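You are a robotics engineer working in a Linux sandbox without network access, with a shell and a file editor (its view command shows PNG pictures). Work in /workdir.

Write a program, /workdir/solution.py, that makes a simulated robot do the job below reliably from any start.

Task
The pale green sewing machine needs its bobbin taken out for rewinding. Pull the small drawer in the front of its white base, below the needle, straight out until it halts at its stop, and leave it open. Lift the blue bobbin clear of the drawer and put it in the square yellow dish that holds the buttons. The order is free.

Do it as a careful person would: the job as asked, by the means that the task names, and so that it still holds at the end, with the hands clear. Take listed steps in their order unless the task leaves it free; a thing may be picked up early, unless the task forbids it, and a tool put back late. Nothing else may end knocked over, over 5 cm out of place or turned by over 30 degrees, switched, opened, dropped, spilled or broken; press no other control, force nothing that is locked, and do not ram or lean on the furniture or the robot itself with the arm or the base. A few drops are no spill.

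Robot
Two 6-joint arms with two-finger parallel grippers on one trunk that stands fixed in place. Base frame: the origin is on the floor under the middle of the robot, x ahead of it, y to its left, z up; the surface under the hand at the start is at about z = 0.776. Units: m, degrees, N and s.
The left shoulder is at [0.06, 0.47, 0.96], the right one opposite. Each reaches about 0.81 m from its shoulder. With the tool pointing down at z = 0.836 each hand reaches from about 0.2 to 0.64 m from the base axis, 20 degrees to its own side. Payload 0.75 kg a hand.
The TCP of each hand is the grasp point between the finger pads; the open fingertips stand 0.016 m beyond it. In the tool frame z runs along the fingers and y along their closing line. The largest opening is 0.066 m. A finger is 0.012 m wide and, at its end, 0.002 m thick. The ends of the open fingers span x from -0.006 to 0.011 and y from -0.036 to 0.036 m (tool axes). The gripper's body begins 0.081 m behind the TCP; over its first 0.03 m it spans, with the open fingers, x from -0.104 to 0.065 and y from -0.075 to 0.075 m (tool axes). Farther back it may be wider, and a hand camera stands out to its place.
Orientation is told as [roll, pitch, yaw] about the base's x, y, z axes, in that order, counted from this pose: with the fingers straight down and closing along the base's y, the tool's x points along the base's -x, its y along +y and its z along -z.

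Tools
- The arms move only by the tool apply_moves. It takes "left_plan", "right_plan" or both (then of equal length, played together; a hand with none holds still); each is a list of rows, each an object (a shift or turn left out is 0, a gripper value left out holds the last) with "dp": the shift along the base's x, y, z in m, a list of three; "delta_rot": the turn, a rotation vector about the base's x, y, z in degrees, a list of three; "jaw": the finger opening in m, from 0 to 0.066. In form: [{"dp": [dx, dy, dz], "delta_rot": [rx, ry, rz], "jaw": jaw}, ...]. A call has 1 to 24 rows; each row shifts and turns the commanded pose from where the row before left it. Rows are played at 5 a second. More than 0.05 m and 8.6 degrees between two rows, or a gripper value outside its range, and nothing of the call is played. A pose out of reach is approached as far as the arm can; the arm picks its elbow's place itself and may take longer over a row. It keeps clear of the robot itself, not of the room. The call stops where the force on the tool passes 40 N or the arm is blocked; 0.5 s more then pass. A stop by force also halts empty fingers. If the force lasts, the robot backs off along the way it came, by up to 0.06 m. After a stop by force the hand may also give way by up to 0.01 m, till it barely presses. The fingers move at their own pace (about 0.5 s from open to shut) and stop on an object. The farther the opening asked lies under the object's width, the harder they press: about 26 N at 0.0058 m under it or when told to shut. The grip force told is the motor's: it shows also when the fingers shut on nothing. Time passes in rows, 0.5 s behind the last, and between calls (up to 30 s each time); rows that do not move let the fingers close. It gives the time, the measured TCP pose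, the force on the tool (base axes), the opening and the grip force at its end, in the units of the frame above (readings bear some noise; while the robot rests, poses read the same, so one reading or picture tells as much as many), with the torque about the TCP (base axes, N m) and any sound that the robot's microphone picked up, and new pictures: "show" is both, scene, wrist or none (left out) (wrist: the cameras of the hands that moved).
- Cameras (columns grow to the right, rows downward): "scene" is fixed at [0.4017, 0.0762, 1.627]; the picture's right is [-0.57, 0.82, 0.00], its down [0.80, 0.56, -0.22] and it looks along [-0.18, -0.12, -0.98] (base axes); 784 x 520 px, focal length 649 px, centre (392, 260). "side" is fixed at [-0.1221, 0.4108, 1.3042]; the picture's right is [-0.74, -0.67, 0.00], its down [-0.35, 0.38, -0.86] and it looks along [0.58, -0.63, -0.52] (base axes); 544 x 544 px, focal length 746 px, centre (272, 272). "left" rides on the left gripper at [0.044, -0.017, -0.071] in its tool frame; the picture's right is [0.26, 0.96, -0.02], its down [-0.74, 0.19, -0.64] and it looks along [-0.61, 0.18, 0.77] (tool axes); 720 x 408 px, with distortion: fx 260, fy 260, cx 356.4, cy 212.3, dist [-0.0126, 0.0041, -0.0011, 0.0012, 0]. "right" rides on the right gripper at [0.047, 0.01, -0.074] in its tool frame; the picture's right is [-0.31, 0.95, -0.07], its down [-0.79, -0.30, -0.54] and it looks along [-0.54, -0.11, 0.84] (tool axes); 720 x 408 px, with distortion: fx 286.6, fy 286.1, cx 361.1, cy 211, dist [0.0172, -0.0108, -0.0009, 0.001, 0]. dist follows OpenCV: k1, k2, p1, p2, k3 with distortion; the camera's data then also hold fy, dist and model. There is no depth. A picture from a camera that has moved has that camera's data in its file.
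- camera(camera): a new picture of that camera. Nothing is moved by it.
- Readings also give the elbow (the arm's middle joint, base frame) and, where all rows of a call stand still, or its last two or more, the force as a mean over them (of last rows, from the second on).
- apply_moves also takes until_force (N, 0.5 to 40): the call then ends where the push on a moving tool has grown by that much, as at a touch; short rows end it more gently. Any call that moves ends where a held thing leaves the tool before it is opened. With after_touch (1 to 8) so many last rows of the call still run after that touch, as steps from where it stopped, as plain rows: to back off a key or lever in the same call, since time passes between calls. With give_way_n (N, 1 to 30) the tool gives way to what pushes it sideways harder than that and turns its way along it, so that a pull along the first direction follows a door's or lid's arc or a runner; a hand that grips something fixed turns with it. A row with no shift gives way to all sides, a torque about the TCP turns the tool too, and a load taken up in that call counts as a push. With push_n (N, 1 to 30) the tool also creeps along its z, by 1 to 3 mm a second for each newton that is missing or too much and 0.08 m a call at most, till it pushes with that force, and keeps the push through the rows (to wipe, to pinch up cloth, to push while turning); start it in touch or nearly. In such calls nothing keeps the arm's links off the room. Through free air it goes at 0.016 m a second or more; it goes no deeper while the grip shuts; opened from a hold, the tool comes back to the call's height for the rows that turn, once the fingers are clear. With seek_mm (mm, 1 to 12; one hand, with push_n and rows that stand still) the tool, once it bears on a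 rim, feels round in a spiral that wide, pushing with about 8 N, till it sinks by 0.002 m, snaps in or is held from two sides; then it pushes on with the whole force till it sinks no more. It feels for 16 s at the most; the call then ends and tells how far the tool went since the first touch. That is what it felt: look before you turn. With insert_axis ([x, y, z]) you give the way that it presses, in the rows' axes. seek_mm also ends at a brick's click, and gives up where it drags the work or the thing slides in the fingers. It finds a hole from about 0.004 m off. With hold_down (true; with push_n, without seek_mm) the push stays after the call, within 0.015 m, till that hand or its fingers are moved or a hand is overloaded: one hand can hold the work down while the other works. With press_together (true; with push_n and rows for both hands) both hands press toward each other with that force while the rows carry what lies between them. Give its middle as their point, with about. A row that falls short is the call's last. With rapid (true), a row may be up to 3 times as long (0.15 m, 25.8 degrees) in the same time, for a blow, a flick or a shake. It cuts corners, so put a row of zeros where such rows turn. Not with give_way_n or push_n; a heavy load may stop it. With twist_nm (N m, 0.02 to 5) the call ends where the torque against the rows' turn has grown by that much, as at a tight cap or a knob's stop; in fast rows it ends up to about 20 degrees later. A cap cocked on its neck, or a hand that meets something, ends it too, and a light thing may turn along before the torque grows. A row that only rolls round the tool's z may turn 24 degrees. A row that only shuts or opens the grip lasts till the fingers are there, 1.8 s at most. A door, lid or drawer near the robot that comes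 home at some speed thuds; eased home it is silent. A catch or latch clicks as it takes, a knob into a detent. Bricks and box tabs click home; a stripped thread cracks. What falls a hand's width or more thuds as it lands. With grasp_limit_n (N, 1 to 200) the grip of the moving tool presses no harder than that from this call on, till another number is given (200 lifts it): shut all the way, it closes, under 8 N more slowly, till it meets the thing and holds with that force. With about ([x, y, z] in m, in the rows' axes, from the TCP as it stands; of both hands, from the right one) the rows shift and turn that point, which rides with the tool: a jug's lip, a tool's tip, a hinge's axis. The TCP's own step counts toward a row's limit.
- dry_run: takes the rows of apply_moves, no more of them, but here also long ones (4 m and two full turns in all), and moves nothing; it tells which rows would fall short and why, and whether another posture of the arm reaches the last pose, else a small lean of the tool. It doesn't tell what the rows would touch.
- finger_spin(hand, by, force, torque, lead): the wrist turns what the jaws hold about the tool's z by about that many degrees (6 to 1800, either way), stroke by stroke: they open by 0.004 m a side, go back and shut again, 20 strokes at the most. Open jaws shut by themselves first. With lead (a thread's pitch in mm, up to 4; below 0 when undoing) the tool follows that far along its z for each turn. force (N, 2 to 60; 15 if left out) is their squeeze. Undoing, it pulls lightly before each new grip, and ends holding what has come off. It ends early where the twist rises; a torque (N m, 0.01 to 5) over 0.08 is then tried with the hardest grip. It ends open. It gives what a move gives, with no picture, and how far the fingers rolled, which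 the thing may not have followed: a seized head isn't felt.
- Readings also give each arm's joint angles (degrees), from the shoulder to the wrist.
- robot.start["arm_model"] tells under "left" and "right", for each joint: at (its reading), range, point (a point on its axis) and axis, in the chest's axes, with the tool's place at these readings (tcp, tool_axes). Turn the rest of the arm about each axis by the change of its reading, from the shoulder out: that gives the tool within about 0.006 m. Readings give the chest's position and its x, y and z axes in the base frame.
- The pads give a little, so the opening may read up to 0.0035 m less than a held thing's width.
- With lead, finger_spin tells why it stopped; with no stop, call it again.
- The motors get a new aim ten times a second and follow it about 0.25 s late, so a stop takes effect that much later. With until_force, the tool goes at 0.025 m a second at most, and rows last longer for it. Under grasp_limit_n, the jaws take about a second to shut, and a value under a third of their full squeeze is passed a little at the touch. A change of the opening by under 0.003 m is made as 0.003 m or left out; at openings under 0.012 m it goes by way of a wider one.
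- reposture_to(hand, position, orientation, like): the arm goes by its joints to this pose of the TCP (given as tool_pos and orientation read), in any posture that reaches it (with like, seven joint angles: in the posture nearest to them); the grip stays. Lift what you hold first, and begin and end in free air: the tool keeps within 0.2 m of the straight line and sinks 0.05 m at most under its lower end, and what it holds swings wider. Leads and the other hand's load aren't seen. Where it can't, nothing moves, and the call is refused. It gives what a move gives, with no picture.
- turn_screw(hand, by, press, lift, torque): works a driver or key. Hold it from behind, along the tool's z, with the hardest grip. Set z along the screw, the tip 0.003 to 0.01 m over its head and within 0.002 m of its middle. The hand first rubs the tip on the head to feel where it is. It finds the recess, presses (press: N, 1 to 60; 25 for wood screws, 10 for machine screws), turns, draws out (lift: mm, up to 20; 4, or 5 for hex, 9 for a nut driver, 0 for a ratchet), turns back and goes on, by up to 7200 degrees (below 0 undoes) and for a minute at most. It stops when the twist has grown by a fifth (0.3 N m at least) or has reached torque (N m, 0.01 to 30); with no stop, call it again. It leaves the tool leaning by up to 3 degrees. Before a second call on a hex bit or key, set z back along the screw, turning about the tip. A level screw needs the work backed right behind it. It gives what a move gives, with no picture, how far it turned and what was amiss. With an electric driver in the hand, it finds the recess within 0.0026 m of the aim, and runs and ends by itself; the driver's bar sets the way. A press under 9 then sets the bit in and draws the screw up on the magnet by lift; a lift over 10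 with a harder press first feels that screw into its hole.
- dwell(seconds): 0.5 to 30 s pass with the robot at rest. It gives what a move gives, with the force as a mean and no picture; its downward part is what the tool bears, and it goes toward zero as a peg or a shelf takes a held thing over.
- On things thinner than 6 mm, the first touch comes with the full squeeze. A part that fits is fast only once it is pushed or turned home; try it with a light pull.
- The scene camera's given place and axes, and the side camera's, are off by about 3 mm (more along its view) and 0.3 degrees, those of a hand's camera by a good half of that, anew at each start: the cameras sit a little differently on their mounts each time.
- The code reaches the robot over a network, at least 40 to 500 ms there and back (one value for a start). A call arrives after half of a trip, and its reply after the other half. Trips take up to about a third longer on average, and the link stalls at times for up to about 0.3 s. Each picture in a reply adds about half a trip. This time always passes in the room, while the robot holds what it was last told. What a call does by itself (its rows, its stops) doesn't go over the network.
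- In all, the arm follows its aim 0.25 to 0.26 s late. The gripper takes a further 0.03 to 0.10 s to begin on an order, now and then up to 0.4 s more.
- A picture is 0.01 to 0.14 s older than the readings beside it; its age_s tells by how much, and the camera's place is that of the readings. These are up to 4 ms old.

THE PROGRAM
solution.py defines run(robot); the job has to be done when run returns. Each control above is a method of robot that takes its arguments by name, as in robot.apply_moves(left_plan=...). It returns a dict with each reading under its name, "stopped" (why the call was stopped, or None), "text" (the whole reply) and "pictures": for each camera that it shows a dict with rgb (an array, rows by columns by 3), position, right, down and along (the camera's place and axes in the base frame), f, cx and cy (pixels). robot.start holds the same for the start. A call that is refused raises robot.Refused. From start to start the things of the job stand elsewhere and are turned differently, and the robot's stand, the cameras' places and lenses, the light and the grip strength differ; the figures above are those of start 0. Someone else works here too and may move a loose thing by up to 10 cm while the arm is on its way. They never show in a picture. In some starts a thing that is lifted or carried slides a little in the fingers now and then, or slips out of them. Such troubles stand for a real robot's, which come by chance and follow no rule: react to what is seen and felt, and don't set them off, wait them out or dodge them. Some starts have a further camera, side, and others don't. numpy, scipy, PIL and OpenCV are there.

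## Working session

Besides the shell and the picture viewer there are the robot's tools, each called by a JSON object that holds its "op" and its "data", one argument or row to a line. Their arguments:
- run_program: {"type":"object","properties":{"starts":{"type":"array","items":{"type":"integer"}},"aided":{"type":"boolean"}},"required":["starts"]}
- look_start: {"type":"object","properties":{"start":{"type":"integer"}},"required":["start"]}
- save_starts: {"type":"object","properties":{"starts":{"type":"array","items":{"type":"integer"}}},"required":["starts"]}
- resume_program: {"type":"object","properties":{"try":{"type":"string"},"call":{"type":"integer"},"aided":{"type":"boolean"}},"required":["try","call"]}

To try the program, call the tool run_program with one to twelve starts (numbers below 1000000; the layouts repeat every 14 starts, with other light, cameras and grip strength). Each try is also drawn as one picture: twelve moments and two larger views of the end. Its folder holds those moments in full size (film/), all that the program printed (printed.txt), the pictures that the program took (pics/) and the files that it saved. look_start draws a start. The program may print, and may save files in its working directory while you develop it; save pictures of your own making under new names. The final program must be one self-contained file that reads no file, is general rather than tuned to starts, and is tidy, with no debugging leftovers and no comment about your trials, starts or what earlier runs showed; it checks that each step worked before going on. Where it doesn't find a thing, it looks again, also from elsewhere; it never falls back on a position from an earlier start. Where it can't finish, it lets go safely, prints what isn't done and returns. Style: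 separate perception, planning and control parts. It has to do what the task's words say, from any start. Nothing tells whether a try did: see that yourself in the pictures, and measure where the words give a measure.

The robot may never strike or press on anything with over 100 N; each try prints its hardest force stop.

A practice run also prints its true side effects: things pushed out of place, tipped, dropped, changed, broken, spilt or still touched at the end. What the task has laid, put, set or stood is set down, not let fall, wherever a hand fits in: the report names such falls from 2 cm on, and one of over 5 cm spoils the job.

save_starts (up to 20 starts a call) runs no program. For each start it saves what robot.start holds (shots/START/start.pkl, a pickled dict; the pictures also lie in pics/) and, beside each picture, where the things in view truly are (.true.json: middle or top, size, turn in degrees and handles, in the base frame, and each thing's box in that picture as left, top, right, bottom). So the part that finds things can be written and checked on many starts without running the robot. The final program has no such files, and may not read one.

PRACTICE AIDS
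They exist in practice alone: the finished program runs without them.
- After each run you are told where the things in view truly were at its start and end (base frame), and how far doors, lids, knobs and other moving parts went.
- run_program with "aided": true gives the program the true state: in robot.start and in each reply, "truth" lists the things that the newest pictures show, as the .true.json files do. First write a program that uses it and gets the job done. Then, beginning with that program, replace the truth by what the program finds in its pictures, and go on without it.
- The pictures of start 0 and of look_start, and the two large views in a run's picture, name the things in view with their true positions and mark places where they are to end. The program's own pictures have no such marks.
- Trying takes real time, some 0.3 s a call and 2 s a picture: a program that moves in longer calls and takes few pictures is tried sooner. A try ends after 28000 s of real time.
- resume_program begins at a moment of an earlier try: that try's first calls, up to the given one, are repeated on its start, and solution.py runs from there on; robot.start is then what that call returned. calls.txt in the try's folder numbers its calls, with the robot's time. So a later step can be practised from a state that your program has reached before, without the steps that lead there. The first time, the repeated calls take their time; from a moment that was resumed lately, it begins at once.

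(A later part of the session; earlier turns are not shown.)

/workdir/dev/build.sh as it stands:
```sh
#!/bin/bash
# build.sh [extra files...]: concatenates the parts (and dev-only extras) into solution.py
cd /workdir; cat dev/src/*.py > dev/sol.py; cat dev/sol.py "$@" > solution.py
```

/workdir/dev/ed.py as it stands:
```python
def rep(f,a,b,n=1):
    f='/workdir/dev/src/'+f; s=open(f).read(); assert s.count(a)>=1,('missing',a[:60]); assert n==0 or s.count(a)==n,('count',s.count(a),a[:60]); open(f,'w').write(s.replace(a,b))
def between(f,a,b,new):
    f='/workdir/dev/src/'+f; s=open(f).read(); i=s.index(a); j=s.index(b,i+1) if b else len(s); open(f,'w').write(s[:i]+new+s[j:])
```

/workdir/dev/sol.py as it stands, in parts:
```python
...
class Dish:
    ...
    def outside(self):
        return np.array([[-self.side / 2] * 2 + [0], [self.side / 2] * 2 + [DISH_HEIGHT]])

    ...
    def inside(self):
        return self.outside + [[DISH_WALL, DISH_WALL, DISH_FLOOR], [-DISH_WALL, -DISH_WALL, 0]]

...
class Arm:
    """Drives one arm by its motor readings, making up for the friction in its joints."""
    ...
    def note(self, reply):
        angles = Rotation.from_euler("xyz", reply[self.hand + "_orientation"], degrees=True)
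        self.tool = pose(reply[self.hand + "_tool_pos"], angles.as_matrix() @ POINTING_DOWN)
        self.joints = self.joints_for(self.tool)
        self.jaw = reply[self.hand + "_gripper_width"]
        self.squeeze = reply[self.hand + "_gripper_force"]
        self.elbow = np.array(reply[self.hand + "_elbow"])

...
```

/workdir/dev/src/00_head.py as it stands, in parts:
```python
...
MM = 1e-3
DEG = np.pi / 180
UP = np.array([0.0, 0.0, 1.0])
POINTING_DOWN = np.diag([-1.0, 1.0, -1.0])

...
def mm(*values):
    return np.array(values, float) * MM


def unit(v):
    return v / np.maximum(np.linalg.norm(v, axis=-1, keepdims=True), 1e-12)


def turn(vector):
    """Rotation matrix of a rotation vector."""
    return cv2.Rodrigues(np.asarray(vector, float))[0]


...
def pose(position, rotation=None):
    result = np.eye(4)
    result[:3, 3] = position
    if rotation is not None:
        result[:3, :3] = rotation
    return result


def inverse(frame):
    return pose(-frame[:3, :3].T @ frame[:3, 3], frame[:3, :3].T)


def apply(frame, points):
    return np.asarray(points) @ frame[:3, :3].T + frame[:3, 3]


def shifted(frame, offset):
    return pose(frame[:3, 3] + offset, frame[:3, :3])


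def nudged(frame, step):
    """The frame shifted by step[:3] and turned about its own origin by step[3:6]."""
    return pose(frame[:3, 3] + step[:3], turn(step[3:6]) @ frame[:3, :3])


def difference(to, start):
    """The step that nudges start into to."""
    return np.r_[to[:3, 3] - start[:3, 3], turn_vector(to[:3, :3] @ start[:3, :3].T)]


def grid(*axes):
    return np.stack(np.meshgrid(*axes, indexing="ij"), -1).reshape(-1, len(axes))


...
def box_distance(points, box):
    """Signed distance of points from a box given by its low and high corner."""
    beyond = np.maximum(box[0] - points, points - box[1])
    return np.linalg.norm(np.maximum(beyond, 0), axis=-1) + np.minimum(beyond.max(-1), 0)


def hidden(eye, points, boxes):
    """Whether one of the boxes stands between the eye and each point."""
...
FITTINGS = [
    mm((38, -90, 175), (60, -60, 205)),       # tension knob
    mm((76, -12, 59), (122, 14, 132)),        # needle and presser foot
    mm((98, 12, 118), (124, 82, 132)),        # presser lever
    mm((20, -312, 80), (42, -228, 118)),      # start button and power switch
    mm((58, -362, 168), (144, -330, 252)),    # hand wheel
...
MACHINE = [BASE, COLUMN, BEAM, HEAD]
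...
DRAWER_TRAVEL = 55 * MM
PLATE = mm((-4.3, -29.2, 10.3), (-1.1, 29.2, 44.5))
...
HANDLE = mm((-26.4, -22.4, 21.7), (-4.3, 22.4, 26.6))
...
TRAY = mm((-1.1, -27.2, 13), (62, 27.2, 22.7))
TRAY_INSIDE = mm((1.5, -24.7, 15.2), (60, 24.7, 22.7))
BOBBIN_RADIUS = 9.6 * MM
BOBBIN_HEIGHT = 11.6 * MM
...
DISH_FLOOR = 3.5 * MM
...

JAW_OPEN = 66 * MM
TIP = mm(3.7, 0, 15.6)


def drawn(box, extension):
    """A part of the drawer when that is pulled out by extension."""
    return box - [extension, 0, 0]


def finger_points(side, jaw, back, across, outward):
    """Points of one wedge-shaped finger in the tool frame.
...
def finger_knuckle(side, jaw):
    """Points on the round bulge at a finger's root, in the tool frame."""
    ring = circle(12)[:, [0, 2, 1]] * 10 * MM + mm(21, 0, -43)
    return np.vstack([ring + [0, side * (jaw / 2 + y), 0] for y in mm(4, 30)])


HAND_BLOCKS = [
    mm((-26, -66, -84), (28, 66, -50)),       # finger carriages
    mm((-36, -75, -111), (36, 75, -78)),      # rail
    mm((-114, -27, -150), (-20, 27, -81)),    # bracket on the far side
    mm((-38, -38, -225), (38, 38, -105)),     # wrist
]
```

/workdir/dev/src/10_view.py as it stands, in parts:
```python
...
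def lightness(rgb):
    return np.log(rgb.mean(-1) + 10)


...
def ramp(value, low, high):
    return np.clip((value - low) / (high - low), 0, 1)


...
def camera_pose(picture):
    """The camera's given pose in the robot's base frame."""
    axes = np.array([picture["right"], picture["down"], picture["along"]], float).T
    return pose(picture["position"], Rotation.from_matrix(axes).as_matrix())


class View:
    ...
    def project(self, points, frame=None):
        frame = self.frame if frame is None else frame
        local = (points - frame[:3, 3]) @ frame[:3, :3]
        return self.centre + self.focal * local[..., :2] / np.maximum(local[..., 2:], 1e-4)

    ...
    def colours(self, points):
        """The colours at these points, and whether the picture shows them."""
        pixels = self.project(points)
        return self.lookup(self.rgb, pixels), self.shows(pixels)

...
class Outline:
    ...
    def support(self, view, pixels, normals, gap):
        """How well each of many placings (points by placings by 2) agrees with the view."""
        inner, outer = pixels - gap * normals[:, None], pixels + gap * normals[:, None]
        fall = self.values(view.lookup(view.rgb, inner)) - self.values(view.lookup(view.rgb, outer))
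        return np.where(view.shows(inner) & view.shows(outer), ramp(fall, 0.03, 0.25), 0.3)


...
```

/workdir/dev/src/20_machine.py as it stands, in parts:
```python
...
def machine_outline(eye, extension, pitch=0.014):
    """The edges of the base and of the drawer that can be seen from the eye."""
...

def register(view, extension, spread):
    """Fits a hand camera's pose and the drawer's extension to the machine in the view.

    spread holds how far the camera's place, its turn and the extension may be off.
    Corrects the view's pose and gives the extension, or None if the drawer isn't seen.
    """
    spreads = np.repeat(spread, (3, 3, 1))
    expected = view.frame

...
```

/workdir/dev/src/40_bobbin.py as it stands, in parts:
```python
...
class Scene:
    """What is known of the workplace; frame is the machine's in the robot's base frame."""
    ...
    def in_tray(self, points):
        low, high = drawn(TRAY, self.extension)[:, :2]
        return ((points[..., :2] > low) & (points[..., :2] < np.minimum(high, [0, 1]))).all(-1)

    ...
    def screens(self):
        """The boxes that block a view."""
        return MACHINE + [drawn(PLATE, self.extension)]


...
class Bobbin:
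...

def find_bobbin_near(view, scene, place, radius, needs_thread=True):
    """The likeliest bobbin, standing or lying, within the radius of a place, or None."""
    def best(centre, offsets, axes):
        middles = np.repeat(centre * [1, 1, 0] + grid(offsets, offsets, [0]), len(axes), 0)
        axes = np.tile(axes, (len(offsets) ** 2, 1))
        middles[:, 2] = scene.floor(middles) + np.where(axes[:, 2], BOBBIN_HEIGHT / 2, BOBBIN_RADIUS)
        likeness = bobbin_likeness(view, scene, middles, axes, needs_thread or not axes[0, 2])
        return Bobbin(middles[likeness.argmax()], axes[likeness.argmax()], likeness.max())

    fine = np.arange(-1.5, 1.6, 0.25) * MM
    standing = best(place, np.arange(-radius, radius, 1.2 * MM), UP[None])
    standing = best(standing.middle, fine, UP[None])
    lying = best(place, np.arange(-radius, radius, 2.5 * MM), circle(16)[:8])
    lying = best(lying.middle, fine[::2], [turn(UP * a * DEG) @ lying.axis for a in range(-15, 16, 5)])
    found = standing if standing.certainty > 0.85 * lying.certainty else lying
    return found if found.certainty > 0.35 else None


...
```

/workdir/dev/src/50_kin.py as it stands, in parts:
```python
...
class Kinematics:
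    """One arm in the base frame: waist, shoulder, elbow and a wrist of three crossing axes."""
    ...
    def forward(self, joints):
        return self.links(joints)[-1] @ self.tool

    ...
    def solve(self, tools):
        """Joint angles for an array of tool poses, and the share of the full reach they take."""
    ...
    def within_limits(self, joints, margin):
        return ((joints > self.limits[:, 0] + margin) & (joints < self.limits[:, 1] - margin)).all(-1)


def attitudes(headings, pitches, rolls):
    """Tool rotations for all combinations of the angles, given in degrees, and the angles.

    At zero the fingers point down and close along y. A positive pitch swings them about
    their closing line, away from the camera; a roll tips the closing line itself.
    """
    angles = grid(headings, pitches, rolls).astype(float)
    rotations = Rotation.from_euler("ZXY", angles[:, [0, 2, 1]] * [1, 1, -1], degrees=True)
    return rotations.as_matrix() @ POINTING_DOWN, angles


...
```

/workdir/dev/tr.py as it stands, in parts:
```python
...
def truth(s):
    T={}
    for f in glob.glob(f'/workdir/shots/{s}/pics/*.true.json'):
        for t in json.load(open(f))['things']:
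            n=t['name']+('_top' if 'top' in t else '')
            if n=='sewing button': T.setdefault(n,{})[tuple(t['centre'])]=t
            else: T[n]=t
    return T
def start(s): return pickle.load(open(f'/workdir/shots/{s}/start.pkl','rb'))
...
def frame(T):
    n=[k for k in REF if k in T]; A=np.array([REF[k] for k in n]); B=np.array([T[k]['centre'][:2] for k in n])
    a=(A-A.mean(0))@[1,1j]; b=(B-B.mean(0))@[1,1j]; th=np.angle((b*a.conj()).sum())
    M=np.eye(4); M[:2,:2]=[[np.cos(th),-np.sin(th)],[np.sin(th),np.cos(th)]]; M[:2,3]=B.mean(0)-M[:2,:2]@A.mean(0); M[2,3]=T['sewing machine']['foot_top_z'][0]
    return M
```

```bash
cd /workdir; python3 - <<'E'
import sys; sys.path.insert(0,'dev')
from ed import *
rep('40_bobbin.py','def find_bobbin_near','''def centred_on_bore(view, bobbin):
    """The standing bobbin, moved to the middle of the dark spot on its flange."""
    offsets = grid(*[np.arange(-4.5, 4.6, 0.5) * MM] * 2, [BOBBIN_HEIGHT / 2])
    radius = np.linalg.norm(offsets[:, :2], axis=1)
    offsets, collar = offsets[radius < 4.6 * MM], radius[radius < 4.6 * MM] > 3.8 * MM
    middle = bobbin.middle
    for _ in range(3):
        light = lightness(view.colours(middle + offsets)[0])
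        weight = np.maximum(0.6 * np.median(light[collar]) + 0.4 * light.min() - light, 1e-9)
        middle = middle + np.average(offsets, 0, weight) * [1, 1, 0]
    return Bobbin(middle, UP, bobbin.certainty)


def find_bobbin_near''')
rep('40_bobbin.py','standing = best(standing.middle, fine, UP[None])','standing = centred_on_bore(view, best(standing.middle, fine, UP[None]))')
rep('00_head.py','POINTING_DOWN =','OUTWARD = np.array([-1.0, 0.0, 0.0])\nPOINTING_DOWN =')
rep('00_head.py','TIP = mm(3.7, 0, 15.6)\n','''TIP = mm(3.7, 0, 15.6)
PAD = mm(3.4, 0, 10.1)
TRUNK = mm((-300, -650, 0), (205, 650, 900))  # in the robot's base frame
''')
between('20_machine.py','def register',None,'''def register(view, extensions, spread):
    """Fits a hand camera's pose and the drawer's extension to the machine in the view.

    spread holds how far the camera's place, its turn and the nearest of the extensions may
    be off. Corrects the view's pose and gives the extension, or None if the drawer isn't seen.
    """
    spreads = np.repeat(spread, (3, 3, 1))
    expected = view.frame
    radius = 2.2 * view.focal[0] * np.hypot(spread[1], spread[0] / np.linalg.norm(view.eye))
    shifts = grid(*[np.arange(-(radius // 4), radius // 4 + 1) * 4] * 2)

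    def rough_steps(extension):
        outline = machine_outline(expected[:3, 3], extension)
        pixels, normals = view.project(outline.points, expected), outline.normals(view, expected)
        score = np.where(outline.part == "plate", 2, 1) @ outline.support(
            view, pixels[:, None] + shifts, normals, 4)
        for _ in range(3):
            shift = shifts[score.argmax()]
            score[np.linalg.norm(shifts - shift, axis=1) < 14] = 0
            yield np.r_[0, 0, 0, expected[:3, :3] @ [shift[1], -shift[0], 0] / view.focal[0], 0]

    def fit(extension, step):
        for reaches in ((16, 11, 7, 5), (4, 2.5, 2.5)):
            camera = nudged(expected, step)
            outline = machine_outline(camera[:3, 3], extension + step[6])
            sliding = outline.part != "base"
            points = outline.points - np.outer(sliding, OUTWARD * step[6])
            step, on_edge, shown = outline.fit(
                view, lambda x: view.project(points + np.outer(sliding, OUTWARD * x[6]),
                                             nudged(expected, x)),
                step, spreads / 2, reaches, camera)
        share = min(on_edge.sum() / max(shown.sum(), 60),
                    on_edge[sliding].sum() / max(shown[sliding].sum(), 40))
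        return share * on_edge.sum(), share, step, extension + step[6]

    _, share, step, extension = max((fit(e, step) for e in extensions for step in rough_steps(e)),
                                    key=lambda result: result[0])
    view.quality = share
    if share < 0.55:
        return None
    view.frame = nudged(expected, step)
    return extension
''')
between('50_kin.py','def attitudes',None,'''class Bearing:
    """Relates a hand's pose as its motors read it to its true pose in the machine frame."""

    def __init__(self, kinematics, machine):
        self.machine = machine
        self.wrist = pose(kinematics.wrist_in_tool)
        self.error = np.zeros(6)

    def true(self, read):
        return inverse(self.machine) @ nudged(read @ self.wrist, self.error) @ inverse(self.wrist)

    def read(self, true):
        """The readings that belong to one true pose or an array of them."""
        wrists = self.machine @ true @ self.wrist
        wrists[..., :3, 3] -= self.error[:3]
        wrists[..., :3, :3] = turn(-self.error[3:]) @ wrists[..., :3, :3]
        return wrists @ inverse(self.wrist)

    def fix(self, true, read):
        self.error = difference(self.machine @ true @ self.wrist, read @ self.wrist)


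def attitudes(headings, pitches, rolls):
    """Tool rotations for all combinations of the angles, given in degrees, and the angles.

    At zero the fingers point down and close along y. A positive pitch swings them about
    their closing line, away from the camera; a roll tips the closing line itself.
    """
    angles = grid(headings, pitches, rolls).astype(float)
    rotations = Rotation.from_euler("ZXY", angles[:, [0, 2, 1]] * [1, 1, -1], degrees=True)
    return rotations.as_matrix() @ POINTING_DOWN, angles.T


def placed(rotations, tool_point, place):
    """Tool poses with these rotations that bring a point of the tool to a place."""
    tools = np.tile(np.eye(4), (len(rotations), 1, 1))
    tools[:, :3, :3] = rotations
    tools[:, :3, 3] = place - rotations @ tool_point
    return tools


def raised(tools, height):
    return pose(UP * height) @ tools


def carried(tools, cloud):
    """Where a cloud of tool points lies for each of the tool poses."""
    return cloud @ tools[:, :3, :3].transpose(0, 2, 1) + tools[:, None, :3, 3]


def turn_angles(tools, tool):
    """How far each of the poses is turned against another."""
    trace = np.einsum("nij,ij->n", tools[:, :3, :3], tool[:3, :3])
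    return np.arccos(np.clip((trace - 1) / 2, -1, 1))


def finger_ends(jaw):
    return np.vstack([finger_points(side, jaw, 0, *grid([0, 1], [0, 1]).T) for side in (-1, 1)])


def finger_cloud(jaw):
    rim = np.array([(0, 0), (1, 0), (0, 0.5), (1, 0.5), (0, 1), (0.33, 1), (0.67, 1), (1, 1)])
    back = np.r_[np.arange(0, 15, 1.5), np.arange(15, 50, 2.5), 55, 62][:, None] * MM
    return np.vstack([points.reshape(-1, 3) for side in (-1, 1) for points in
                      (finger_points(side, jaw, back, *rim.T), finger_knuckle(side, jaw))])


def body_cloud(mount):
    blocks = HAND_BLOCKS + [mount[:3, 3] + mm((-8, -12, -22), (22, 12, 8))]
    clouds = [grid(*(np.linspace(low, high, int((high - low) / 0.026) + 2) for low, high in block.T))
              for block in blocks]
    return np.vstack([cloud[box_distance(cloud, block) > -1e-6]
                      for cloud, block in zip(clouds, blocks)])


def gap_to(boxes, tools, cloud):
    """For each tool pose, the least distance (up to 3 cm) from the tool's cloud to the boxes."""
    points = carried(tools, cloud).astype(np.float32)
    gap = np.full(len(tools), 30 * MM)
    low, high = points.min(1), points.max(1)
    for box in boxes:
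        near = np.maximum(box[0] - high, low - box[1]).max(1) < gap
        if near.any():
            gap[near] = np.minimum(gap[near], box_distance(points[near], np.float32(box)).min(1))
    return gap


def walls(outside, inside):
    """The four walls of an open box."""
    boxes = []
    for axis, end in itertools.product((0, 1), repeat=2):
        boxes.append(outside.copy())
        boxes[-1][1 - end, axis] = inside[end, axis]
    return boxes
''')
E
cat > dev/src/60_plan.py <<'E'


@dataclass
class Grip:
    """A tool pose at which to shut the fingers, from which opening, and on what width."""
    tool: np.ndarray
    jaw: float
    width: float
    merit: float


class Planner:
    """Chooses poses and ways for one hand that it can reach without touching anything.

    Merits are counted like millimetres of clearance.
    """

    def __init__(self, kinematics, bearing, mount, scene):
        self.kinematics, self.bearing, self.mount, self.scene = kinematics, bearing, mount, scene
        self.body = body_cloud(mount)

    def strain(self, tools):
        """Zero for poses that the arm takes with ease, infinite for those it can't take."""
        joints, stretch = self.kinematics.solve(self.bearing.read(tools))
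        able = (stretch < 0.98) & self.kinematics.within_limits(joints, 8 * DEG)
        cost = 5 * ramp(stretch, 0.9, 0.98) ** 2 + 5 * ramp(joints[:, 4], 30 * DEG, 12 * DEG)
        return np.where(able & (joints[:, 4] > 12 * DEG), cost, np.inf)

    def gap(self, tools, cloud, handle=True):
        """The clearance between a cloud of tool points and what stands on the table."""
        drawer = [PLATE] + walls(TRAY, TRAY_INSIDE) + [HANDLE] * handle
        gap = gap_to(MACHINE + FITTINGS + [drawn(box, self.scene.extension) for box in drawer],
                     tools, cloud)
        dish = self.scene.dish
        if dish:
            gap = np.minimum(gap, gap_to(walls(dish.outside, dish.inside),
                                         inverse(dish.frame) @ tools, cloud))
        return gap

    def body_gap(self, tools):
        return np.min([self.gap(tools, self.body), carried(tools, self.body)[..., 2].min(1),
                       gap_to([TRUNK], self.bearing.read(tools), self.body) - 10 * MM], 0)

    def choose(self, tools, merit, offsets, finger_merit):
        """The best of the poses, and its merit; the hand must also fit at the offsets from it."""
        merit = merit - np.max([self.strain(pose(offset) @ tools) for offset in offsets], 0)
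        order = np.argsort(-merit)[:min(np.isfinite(merit).sum(), 1200)]
        if not len(order):
            return None, -np.inf
        tools, merit = tools[order], merit[order]
        room = np.min([self.body_gap(pose(offset) @ tools) for offset in offsets], 0)
        merit = np.where(room > 5 * MM, merit - 6 * ramp(room, 15 * MM, 5 * MM), -np.inf)
        merit = merit + finger_merit(tools)
        return (tools[merit.argmax()] if np.isfinite(merit.max()) else None), merit.max()

    def handle_grip(self, by_its_bar):
        """A grip across the handle's two legs, or a firmer one with a finger behind its bar."""
        handle = drawn(HANDLE, self.scene.extension)
        if by_its_bar:
            width, jaw = 5 * MM, 17 * MM
            rotations, (_, pitch, roll) = attitudes([-90, 90], range(-50, 51, 5), range(-24, 25, 3))
            tools = placed(rotations, PAD, [handle[0, 0] + width / 2, 0, 23 * MM])
            merit = -0.03 * np.abs(pitch) - 0.1 * np.abs(roll)
        else:
            width, jaw = 2 * handle[1, 1], 62 * MM
            rotations, (_, pitch, roll) = attitudes([0], range(20, 56, 5), range(-15, 16, 3))
            tools = placed(rotations, TIP - mm(5, 0, 0), [handle[1, 0] - 6 * MM, 0, 20 * MM])
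            merit = -0.1 * np.abs(pitch - 30) - 0.4 * np.abs(roll)
        pulled = OUTWARD * (DRAWER_TRAVEL - self.scene.extension + 15 * MM)
        tool, merit = self.choose(
            tools, merit, [UP * 0, UP * 20 * MM, pulled],
            lambda some: np.minimum(self.gap(some, finger_cloud(jaw), handle=False) / MM - 5, 0))
        return Grip(tool, jaw, width, merit)

    def bobbin_grip(self, bobbin):
        """The grip that leaves the fingers most room and from which the dish is in reach."""
        pitches, rolls = range(-50, 51, 10), range(-18, 19, 6)
        floor = self.scene.floor(bobbin.middle)
        deep, shallow = floor + 2 * MM, TRAY[1, 2] + 0.5 * MM
        if bobbin.upright:
            kinds = [(np.arange(-180, 180, 7.5), 2 * BOBBIN_RADIUS, deep, 0)]
            if self.scene.in_tray(bobbin.middle):
                kinds.append((np.arange(-180, 180, 15), 2 * BOBBIN_RADIUS, shallow, -6))
        else:
            along = np.degrees(np.arctan2(bobbin.axis[1], bobbin.axis[0]))
            headings = grid([along, along + 180], [-8, 0, 8]).sum(1)
            kinds = [(headings, 2 * BOBBIN_RADIUS, deep + 2 * MM, -2),
                     (headings + 90, BOBBIN_HEIGHT, deep + 2 * MM, 0),
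                     (headings + 90, BOBBIN_HEIGHT, deep + 8 * MM, -2)]
        grips = []
        for headings, width, lowest, bonus in kinds:
            rotations, (_, pitch, roll) = attitudes(headings, pitches, rolls)
            tools = placed(rotations, PAD, bobbin.middle)
            tools[:, 2, 3] += lowest - carried(tools, finger_ends(width + 8 * MM))[..., 2].min(1)
            overlap = 2 * bobbin.middle[2] - floor - carried(
                tools, TIP + np.outer([-1, 1], [0, width / 2, 0]))[..., 2].max(1)
            merit = (bonus - (pitch / 35) ** 2 - (roll / 10) ** 2 - 8 * ramp(overlap, 4 * MM, 0)
                     - self.dish_strain(rotations))
            fingers = finger_cloud(width + 8 * MM)
            tool, merit = self.choose(
                tools, merit, [UP * 0, UP * 40 * MM],
                lambda some: np.interp(self.gap(some, fingers) / MM, [-3, 0, 2, 6], [-22, -7, -3, 0]))
            spare = 0 if tool is None else self.gap(tool[None], fingers)[0] - 2.5 * MM
            grips.append(Grip(tool, width + 8 * MM + np.clip(spare, -3 * MM, 8 * MM), width, merit))
        return max(grips, key=lambda grip: grip.merit)

    def dish_strain(self, rotations):
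        """A cost for grips whose lean would not do for reaching the dish."""
        if not self.scene.dish:
            return 0.0
        lean = np.arccos(np.clip(-rotations[:, 2, 2], -1, 1)) + 10 * DEG
        arm = apply(self.scene.frame, self.scene.dish.middle + UP * 50 * MM) - self.kinematics.shoulder
        hand = np.linalg.norm(PAD - self.kinematics.wrist_in_tool)
        reach = np.hypot(np.hypot(*arm[:2]) - hand * np.sin(lean), arm[2] + hand * np.cos(lean))
        return np.maximum(reach / (self.kinematics.upper + self.kinematics.lower) - 0.9, 0) * 100

    def release_pose(self, tool, held, place):
        """The pose that sets the held bobbin (given in the tool frame) on a place, or None."""
        spin, lean_x, lean_y = grid(np.arange(-180, 180, 10), *[[-24, -12, 0, 12, 24]] * 2).T
        turns = Rotation.from_euler("zxy", np.c_[spin, lean_x, lean_y], degrees=True).as_matrix()
        rotations = turns @ tool[:3, :3]
        upright = np.abs(rotations @ held.axis)[:, 2]
        depth = upright * BOBBIN_HEIGHT / 2 + np.sqrt(1.000001 - upright ** 2) * BOBBIN_RADIUS
        tools = placed(rotations, held.middle, place + np.outer(depth, UP))
        fingers = finger_cloud(30 * MM)
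        merit = -np.abs(spin) / 40 - np.hypot(lean_x, lean_y) / 3
        merit[carried(tools, finger_ends(20 * MM))[..., 2].min(1) < place[2] - 2 * MM] = -np.inf
        return self.choose(tools, merit, [UP * 0, UP * 45 * MM],
                           lambda some: np.minimum(self.gap(some, fingers) / MM - 8, 0))[0]

    def viewpoint(self, tool, points, distance, earlier=()):
        """A pose from which the camera sees the points, away from earlier eyes; or None."""
        rotations, _ = attitudes(range(-180, 180, 15), range(-50, 51, 10), range(-30, 31, 15))
        sight = unit(TIP - mm(8, 0, 0) - self.mount[:3, 3])
        tools = placed(rotations, self.mount[:3, 3] + distance * sight, points.mean(0))
        eyes = (tools @ self.mount)[:, :3, 3]
        slant = np.arccos(np.clip(-(rotations @ sight)[:, 2], -1, 1))
        unseen = hidden(eyes[:, None], np.broadcast_to(points, (len(eyes), *points.shape)),
                        self.scene.screens()).mean(1)
        merit = -np.abs(slant - 25 * DEG) / (8 * DEG) - 20 * unseen - 2 * turn_angles(tools, tool)
        for eye in earlier:
            merit -= 8 * ramp(np.linalg.norm(eyes - eye, axis=1), 0.5 * distance, 0)
        merit[(tools @ np.r_[TIP, 1])[:, 2] < 60 * MM] = -np.inf
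        return self.choose(
            tools, merit, [UP * 0],
            lambda some: np.where(self.gap(some, finger_cloud(JAW_OPEN)) > 14 * MM, 0, -np.inf))[0]

    def line(self, start, goal, shares):
        """Poses along a straight line, turning as the joints would."""
        ends = self.kinematics.solve(self.bearing.read(np.array([start, goal])))[0]
        tools = np.array([self.bearing.true(self.kinematics.forward(ends[0] + s * (ends[1] - ends[0])))
                          for s in shares])
        return placed(tools[:, :3, :3], PAD, np.outer(1 - shares, apply(start, PAD))
                      + np.outer(shares, apply(goal, PAD)))

    def route(self, start, goal, fingers):
        """The corners of the shortest roomy way between two poses in free air, or None."""
        def room(tools):
            return np.minimum(self.gap(tools, fingers), self.body_gap(tools))

        needed = min(0.8 * room(np.array([start, goal])).min(), 12 * MM)
        detours = grid(mm(0, 15, -40, -90), [0], mm(0, 12, 30, 70, 130))
        halfway = self.line(start, goal, np.array([0.5]))[0]
        for detour in detours[np.argsort(np.linalg.norm(detours, axis=1))]:
            for corners in ([shifted(halfway, detour), goal], [shifted(goal, detour), goal],
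                            [shifted(start, detour), goal],
                            [shifted(start, detour), shifted(goal, detour), goal]):
                tools = np.vstack([self.line(a, b, np.linspace(0.04, 1, 25))
                                   for a, b in zip([start] + corners, corners)])
                joints, stretch = self.kinematics.solve(self.bearing.read(tools))
                if (stretch.max() < 0.99 and self.kinematics.within_limits(joints, 3 * DEG).all()
                        and np.abs(np.diff(joints, axis=0)).max() < 25 * DEG
                        and room(tools).min() >= needed):
                    return corners
        return None
E
cat > dev/t_plan.py <<'E'
import sys,time; sys.path.insert(0,'/workdir/dev')
from tr import *; from sol import *
np.set_printoptions(suppress=True,precision=0,linewidth=200)
B={0:(26,12),1:(35,-10),2:(24,-2),3:(36,9),4:(17,5),5:(26,14),6:(31,12),7:(31,-11),8:(40,8),9:(20,-1),10:(32,-8),11:(19,7),12:(36,1),13:(43,-3)}
def ang(T):
    if T is None: return None
    a=Rotation.from_matrix(T[:3,:3]@POINTING_DOWN).as_euler('ZXY',degrees=True); return '%4.0f%4.0f%4.0f'%(a[0],-a[2],a[1])
for s in range(14):
    T=truth(s); d=start(s); M=frame(T); S=T['button saucer']; c=apply(inverse(M),S['centre'])*[1,1,0]
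    for h in('left','right'):
        sc=Scene(M,0,Dish(pose(c,M[:3,:3].T@turn(UP*S['yaw']*DEG)),S['size'][0]))
        K=Kinematics(d,h); A=Arm.__new__(Arm); A.hand=h; A.kinematics=K; A.note(d)
        P=Planner(K,Bearing(K,M),inverse(A.tool)@camera_pose(d['pictures'][h]),sc); t=time.time()
        g=P.handle_grip(False); g2=P.handle_grip(True); sc.extension=.055
        b=Bobbin(mm(B[s][0]-55,B[s][1],21),UP); G=P.bobbin_grip(b); o='%2d %s H %s %5.1f bar %s %5.1f | B %s %5.1f'%(s,h[0],ang(g.tool),g.merit,ang(g2.tool),g2.merit,ang(G.tool),G.merit)
        if G.tool is not None:
            held=Bobbin(apply(inverse(G.tool),b.middle),G.tool[2,:3]); R=P.release_pose(G.tool,held,c+UP*DISH_FLOOR)
            V=P.viewpoint(G.tool,grid(mm(-44,-25,-6),mm(-15,15),mm(27)),.15)
            o+=' jaw %.1f gap %.1f body %.0f | R %s | V %s'%(G.jaw/MM,P.gap(G.tool[None],finger_cloud(G.jaw))[0]/MM,P.body_gap(G.tool[None])[0]/MM,ang(R),ang(V))
            if R is not None: r=P.route(raised(G.tool,.035),raised(R,.036),finger_cloud(.02)); o+=' route %s'%(r and len(r))
        print(o,'%.1fs'%(time.time()-t))
E
dev/build.sh; python3 dev/t_plan.py
```

```text
 0 l H   -0  30   0   0.0 bar  -90  -0  18  -1.8 | B -157 -20 -12 -10.2 jaw 25.3 gap 0.6 body 17 | R   93 -20 -12 | V -165 -30  15 route 2 2.5s
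 0 r H   -0  35  12  -9.5 bar  -90 -20  24  -3.5 | B   22  30  12 -14.1 jaw 25.3 gap 0.6 body 14 | R   -7  30  12 | V  -60 -20  30 route 2 1.3s
 1 l H None  -inf bar   90 -30 -24  -6.3 | B  -30  50   0 -53.4 jaw 24.2 gap -1.5 body 11 | R None | V   75 -40 -30 0.3s
 1 r H   -0  30   0   0.0 bar   90  -0 -18  -1.8 | B  150 -20   6  -7.7 jaw 24.7 gap -0.1 body 16 | R  140 -20   6 | V  150 -30 -15 route 2 2.1s
 2 l H   -0  30   0   0.0 bar   90  -0 -15  -2.1 | B -180  -0   6  -0.7 jaw 30.3 gap 4.1 body 19 | R  140   0   6 | V -165 -20  15 route 2 2.7s
 2 r H None  -inf bar   90  35 -24 -15.0 | B   45  40   0 -19.6 jaw 24.2 gap -1.4 body 17 | R   95  40   0 | V  -75 -40  30 route 2 0.7s
 3 l H   -0  30  -3  -5.8 bar  -90  10  18  -2.1 | B -157 -20  -6  -7.7 jaw 24.7 gap 0.5 body 18 | R -157 -20  -6 | V -165 -20  15 route 2 2.5s
 3 r H None  -inf bar None  -inf | B None  -inf 0.1s
 4 l H   -0  30   0   0.0 bar   90  -0 -18  -1.8 | B -180  -0  12  -8.4 jaw 26.1 gap 1.8 body 18 | R -117  11  18 | V -165 -20  15 route 2 1.9s
 4 r H   -0  30   0  -0.6 bar   90  10 -18  -2.1 | B -180  -0 -12  -5.2 jaw 27.4 gap 2.7 body 18 | R  130  -0 -12 | V  165 -20 -15 route 2 2.1s
 5 l H   -0  30   0   0.0 bar   90  -0 -18  -1.8 | B    7  30   6 -14.5 jaw 25.1 gap -0.5 body 20 | R  -53  49  -9 | V   45 -10 -15 route 2 1.7s
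 5 r H   -0  35   9  -6.0 bar   90  20 -21  -2.9 | B   15  30   6 -11.5 jaw 24.5 gap -1.2 body 20 | R   -5  30   6 | V  -60 -20  30 route 2 1.1s
 6 l H   -0  45   0  -2.7 bar  -90  20  24  -3.4 | B   -0  50   0 -25.2 jaw 24.2 gap -1.2 body 16 | R None | V   75 -50 -15 0.8s
 6 r H    0  50   6  -5.6 bar  -90 -20  24  -4.3 | B -158 -30 -12 -14.0 jaw 25.3 gap 0.6 body 17 | R -107 -30 -12 | V  180 -40 -15 route 3 1.4s
 7 l H   -0  30   0   0.0 bar   90  -0 -18  -1.8 | B   -0  50   0 -16.5 jaw 24.2 gap -1.2 body 18 | R None | V   45 -10 -15 1.5s
 7 r H    0  40   9  -7.2 bar   90  25 -24  -4.0 | B   38  30   0 -14.0 jaw 24.2 gap -1.3 body 18 | R   78  30   0 | V  -60 -20  30 route 2 1.0s
 8 l H   -0  30   0   0.0 bar  -90  -0  18  -1.8 | B   23  40   6  -9.5 jaw 25.6 gap 1.1 body 12 | R  -46  41 -11 | V   60 -20 -15 route 2 1.5s
 8 r H    0  40  15  -8.8 bar   90  25 -24  -4.3 | B   30  40   6  -9.2 jaw 25.9 gap 1.3 body 13 | R   70  40   6 | V  -75 -20  30 route 2 0.7s
 9 l H   -0  30   0   0.0 bar  -90  -0  18  -1.8 | B   -0  20   0  -8.5 jaw 25.9 gap 1.2 body 14 | R  -51  29  -8 | V   45 -10 -15 route 2 2.3s
 9 r H    0  40   9  -6.2 bar  -90 -20  24  -3.5 | B   30  40   0 -13.3 jaw 24.2 gap -1.3 body 20 | R    0  40   0 | V  180 -40 -15 route 2 1.1s
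10 l H   -0  35   0  -0.9 bar   90 -10 -21  -2.5 | B  -15  50   0 -22.1 jaw 24.2 gap -1.4 body 15 | R None | V   60 -20 -30 1.0s
10 r H   -0  45   0  -2.3 bar   90  20 -21  -2.8 | B  -15  30   6 -11.8 jaw 24.8 gap 0.5 body 20 | R  -25  30   6 | V  -60 -20  30 route 2 1.3s
11 l H   -0  30   0   0.0 bar   90  -0 -18  -1.8 | B -180  -0 -12  -5.3 jaw 26.3 gap 1.9 body 16 | R   50  -0 -12 | V -165 -20  15 route 2 2.1s
11 r H    0  35  15 -10.8 bar   90  25 -24  -3.6 | B -135 -30  -6 -14.9 jaw 24.2 gap -1.4 body 15 | R  -95 -30  -6 | V -135 -50  15 route 2 1.7s
12 l H   -0  40 -15  -8.7 bar  -90  25  24  -3.7 | B  -15  40  -6 -17.2 jaw 26.0 gap 1.3 body 17 | R None | V   75 -50 -15 0.5s
12 r H   -0  30   0   0.0 bar  -90  -0  18  -1.8 | B  180 -10  -6  -0.4 jaw 31.0 gap 4.6 body 20 | R  180 -10  -6 | V  165 -20 -15 route 2 2.0s
13 l H   -0  45  -3  -4.0 bar  -90  20  21  -2.7 | B  172 -40   6 -17.6 jaw 26.0 gap 1.2 body 12 | R None | V  180 -40  15 0.8s
13 r H   -0  30   0   0.0 bar  -90  -0  18  -1.8 | B  180 -30   6  -2.7 jaw 28.6 gap 3.2 body 18 | R  150 -30   6 | V  180 -30 -15 route 2 1.8s
```

```bash
cd /workdir
python3 - <<'E'
import sys; sys.path.insert(0,'dev')
from ed import *
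between('60_plan.py','    def bobbin_grip','    def dish_strain','''    def bobbin_grip(self, bobbin):
        """The grip that leaves the open fingers most room and from which the dish is in reach.

        Next to a wall of the tray the fingers may first get no deeper than that wall's rim.
        """
        top = 2 * bobbin.middle[2] - self.scene.floor(bobbin.middle)
        in_tray = self.scene.in_tray(bobbin.middle)
        if bobbin.upright:
            ways = [(np.arange(-180, 180, 7.5), 2 * BOBBIN_RADIUS)]
            depths = [(6 * MM, 0), (1.5 * MM, -3)][:1 + in_tray]
        else:
            along = np.degrees(np.arctan2(bobbin.axis[1], bobbin.axis[0]))
            headings = grid([along, along + 180], [-10, 0, 10]).sum(1)
            ways = [(headings, 2 * BOBBIN_RADIUS), (headings + 90, BOBBIN_HEIGHT)]
            depths = [(13 * MM, 0), (9.5 * MM, -3)]
        grips = []
        for (headings, width), (depth, merit) in itertools.product(ways, depths):
            rotations, (_, pitch, roll) = attitudes(headings, range(-45, 46, 5), range(-15, 16, 5))
            jaw = width + 8 * MM
            fingers = finger_cloud(jaw)
            tools = placed(rotations, PAD, bobbin.middle)
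            ends = carried(tools, finger_ends(jaw)).reshape(-1, 2, 4, 3)
            tools[:, 2, 3] += top - depth - ends[..., 2].min(2).max(1)
            astride = ramp(np.abs(ends[..., 1]).min(2).max(1), 22 * MM, TRAY[1, 1]) * in_tray
            merit = merit - (pitch / 30) ** 2 - (roll / 8) ** 2 - 6 * astride
            tool, merit = self.choose(
                tools, merit - self.dish_strain(rotations), [UP * -4 * MM, UP * 40 * MM],
                lambda some: np.interp(self.gap(some, fingers) / MM, [-1.2, 0, 2, 6], [-16, -7, -3, 0]))
            if tool is not None:
                jaw += np.clip(self.gap(tool[None], fingers)[0] - 2.5 * MM, -2 * MM, 8 * MM)
                tool = raised(tool, min(depth - 6 * MM, 0))
            grips.append(Grip(tool, jaw, width, merit))
        return max(grips, key=lambda grip: grip.merit)

    def seat(self, grip, bobbin):
        """The shift that takes the loosely enclosed bobbin to where the fingers can go deep."""
        lowest = apply(grip.tool, finger_ends(grip.width))[:, 2].min()
        spare = max(lowest - self.scene.floor(bobbin.middle) - 1.5 * MM, 0)
        aside, down = grid(np.arange(-8, 9) * MM, np.linspace(0, spare, 4)).T
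        shifts = np.outer(aside, unit(grip.tool[:3, 1] * [1, 1, 0])) - np.outer(down, UP)
        gap = self.gap(np.array([shifted(grip.tool, shift) for shift in shifts]),
                       finger_cloud(grip.width + CAGE_PLAY))
        return shifts[np.argmax(4 * np.minimum(gap, 1.5 * MM) + down - 0.3 * np.abs(aside))]

''')
rep('60_plan.py','+ 10 * DEG\n','+ 16 * DEG\n')
rep('00_head.py','JAW_OPEN = 66 * MM\n','JAW_OPEN = 66 * MM\nCAGE_PLAY = 2.5 * MM\n')
E
dev/build.sh; sed -i "s/o+=' jaw %.1f gap %.1f body %.0f | R %s | V %s'%(G.jaw\/MM,/o+=' seat %s'%(P.seat(G,b)\/MM)+' jaw %.1f gap %.1f body %.0f | R %s | V %s'%(G.jaw\/MM,/; s/H %s %5.1f bar %s %5.1f | B/B/; s/ang(g.tool),g.merit,ang(g2.tool),g2.merit,//" dev/t_plan.py; python3 dev/t_plan.py
```

```text
 0 l B  158 -15   0  -6.1 seat [-1. -2.  0.] jaw 26.9 gap -0.8 body 20 | R  137 -23   9 | V  150 -10 -15 route 2 2.0s
 0 r B   22  30  10 -13.8 seat [ 3. -7. -0.] jaw 26.7 gap -0.9 body 16 | R   -7  30  10 | V  -60 -20  30 route 2 1.8s
 1 l B  -30  40 -10 -50.7 seat [ 2.  4. -0.] jaw 27.6 gap -0.3 body 12 | R None | V   75 -40 -30 0.5s
 1 r B  150 -20   0  -5.4 seat [ 2.  3. -4.] jaw 28.1 gap 0.3 body 20 | R  130 -20   0 | V  150 -30 -15 route 2 2.2s
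 2 l B -180  -0   0  -0.3 seat [ 0. -0. -4.] jaw 30.4 gap 4.2 body 20 | R -140  -0   0 | V -165 -20  15 route 2 2.9s
 2 r B   45  45   0 -20.0 seat [-0.  0. -4.] jaw 25.2 gap -1.4 body 19 | R   95  45   0 | V  -75 -40  30 route 2 0.8s
 3 l B -157 -15   0  -5.2 seat [ 1. -2. -4.] jaw 28.2 gap -0.2 body 20 | R -147 -15   0 | V -165 -20  15 route 2 2.8s
 3 r B None  -inf 0.2s
 4 l B  180 -10   0  -4.7 seat [ 0. -0.  0.] jaw 26.3 gap 1.6 body 20 | R  110 -21   4 | V -165 -20  15 route 2 2.7s
 4 r B -180  -0 -10  -6.3 seat [ 0. -0. -0.] jaw 26.9 gap 2.3 body 18 | R  130  -0 -10 | V  165 -20 -15 route 2 2.6s
 5 l B   -0  40   0 -15.7 seat [ 0.  0. -4.] jaw 26.3 gap -1.3 body 20 | R  -51  49  -8 | V   45 -10 -15 route 2 2.0s
 5 r B   22  30  10 -14.8 seat [ 3. -7. -0.] jaw 26.7 gap -0.8 body 16 | R  -57  30  10 | V  -60 -20  30 route 2 2.4s
 6 l B  -22  35   0 -20.9 seat [3. 6. 0.] jaw 26.4 gap -0.9 body 20 | R None | V   75 -50 -15 1.4s
 6 r B   37  35   5 -11.7 seat [ 5. -6. -1.] jaw 25.7 gap -0.6 body 15 | R   68  35   5 | V  -60 -30  30 route 2 1.1s
 7 l B   15  35   0 -11.7 seat [ 2. -8. -0.] jaw 27.3 gap -0.8 body 20 | R  -48  52 -17 | V   45 -10 -15 route 2 1.9s
 7 r B   22  35   0  -9.0 seat [ 3. -7. -0.] jaw 26.4 gap -0.9 body 20 | R   -7  35   0 | V  -60 -20  30 route 2 1.5s
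 8 l B   22  35   0  -5.8 seat [ 0. -1. -4.] jaw 26.3 gap 2.0 body 19 | R  -38  42  -9 | V   60 -20 -15 route 2 2.0s
 8 r B   22  40   5 -10.5 seat [ 1. -3. -2.] jaw 27.3 gap 1.0 body 13 | R   -7  40   5 | V  -75 -20  30 route 2 0.9s
 9 l B   -0  20   0  -3.3 seat [ 0.  0. -3.] jaw 27.9 gap 3.2 body 14 | R  -51  29  -8 | V   45 -10 -15 route 3 2.4s
 9 r B    8  25  10 -10.6 seat [ 1. -4. -0.] jaw 27.1 gap -0.1 body 17 | R  -22  25  10 | V  -60  -0  30 route 3 2.1s
10 l B   -0  45   0 -17.0 seat [ 0.  0. -4.] jaw 27.0 gap -0.8 body 20 | R None | V   60 -20 -30 1.7s
10 r B   22  30   0  -6.6 seat [-0.  0. -0.] jaw 27.7 gap 0.3 body 19 | R   -7  30   0 | V  -60 -20  30 route 2 2.1s
11 l B  180  -5   0  -4.6 seat [ 0. -0. -4.] jaw 25.9 gap 1.7 body 20 | R  130  -5   0 | V -165 -20  15 route 2 2.3s
11 r B   15  25  10 -16.8 seat [ 2. -8. -0.] jaw 25.2 gap -1.4 body 16 | R   -5  25  10 | V  -90 -40  15 route 3 2.0s
12 l B  -15  40  -5 -14.9 seat [ 1.  3. -1.] jaw 26.3 gap 1.5 body 17 | R None | V   75 -50 -15 1.0s
12 r B -165 -15   0  -0.2 seat [ 0. -0. -4.] jaw 31.3 gap 4.8 body 20 | R -165 -15   0 | V -150 -30  30 route 2 2.4s
13 l B   -8  40   0 -14.4 seat [ 0.  0. -1.] jaw 27.7 gap 3.0 body 16 | R None | V   75 -20 -30 1.5s
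13 r B  180 -20   0  -1.7 seat [ 0. -0. -4.] jaw 29.1 gap 3.6 body 20 | R  170 -20   0 | V  180 -30 -15 route 2 2.2s
```

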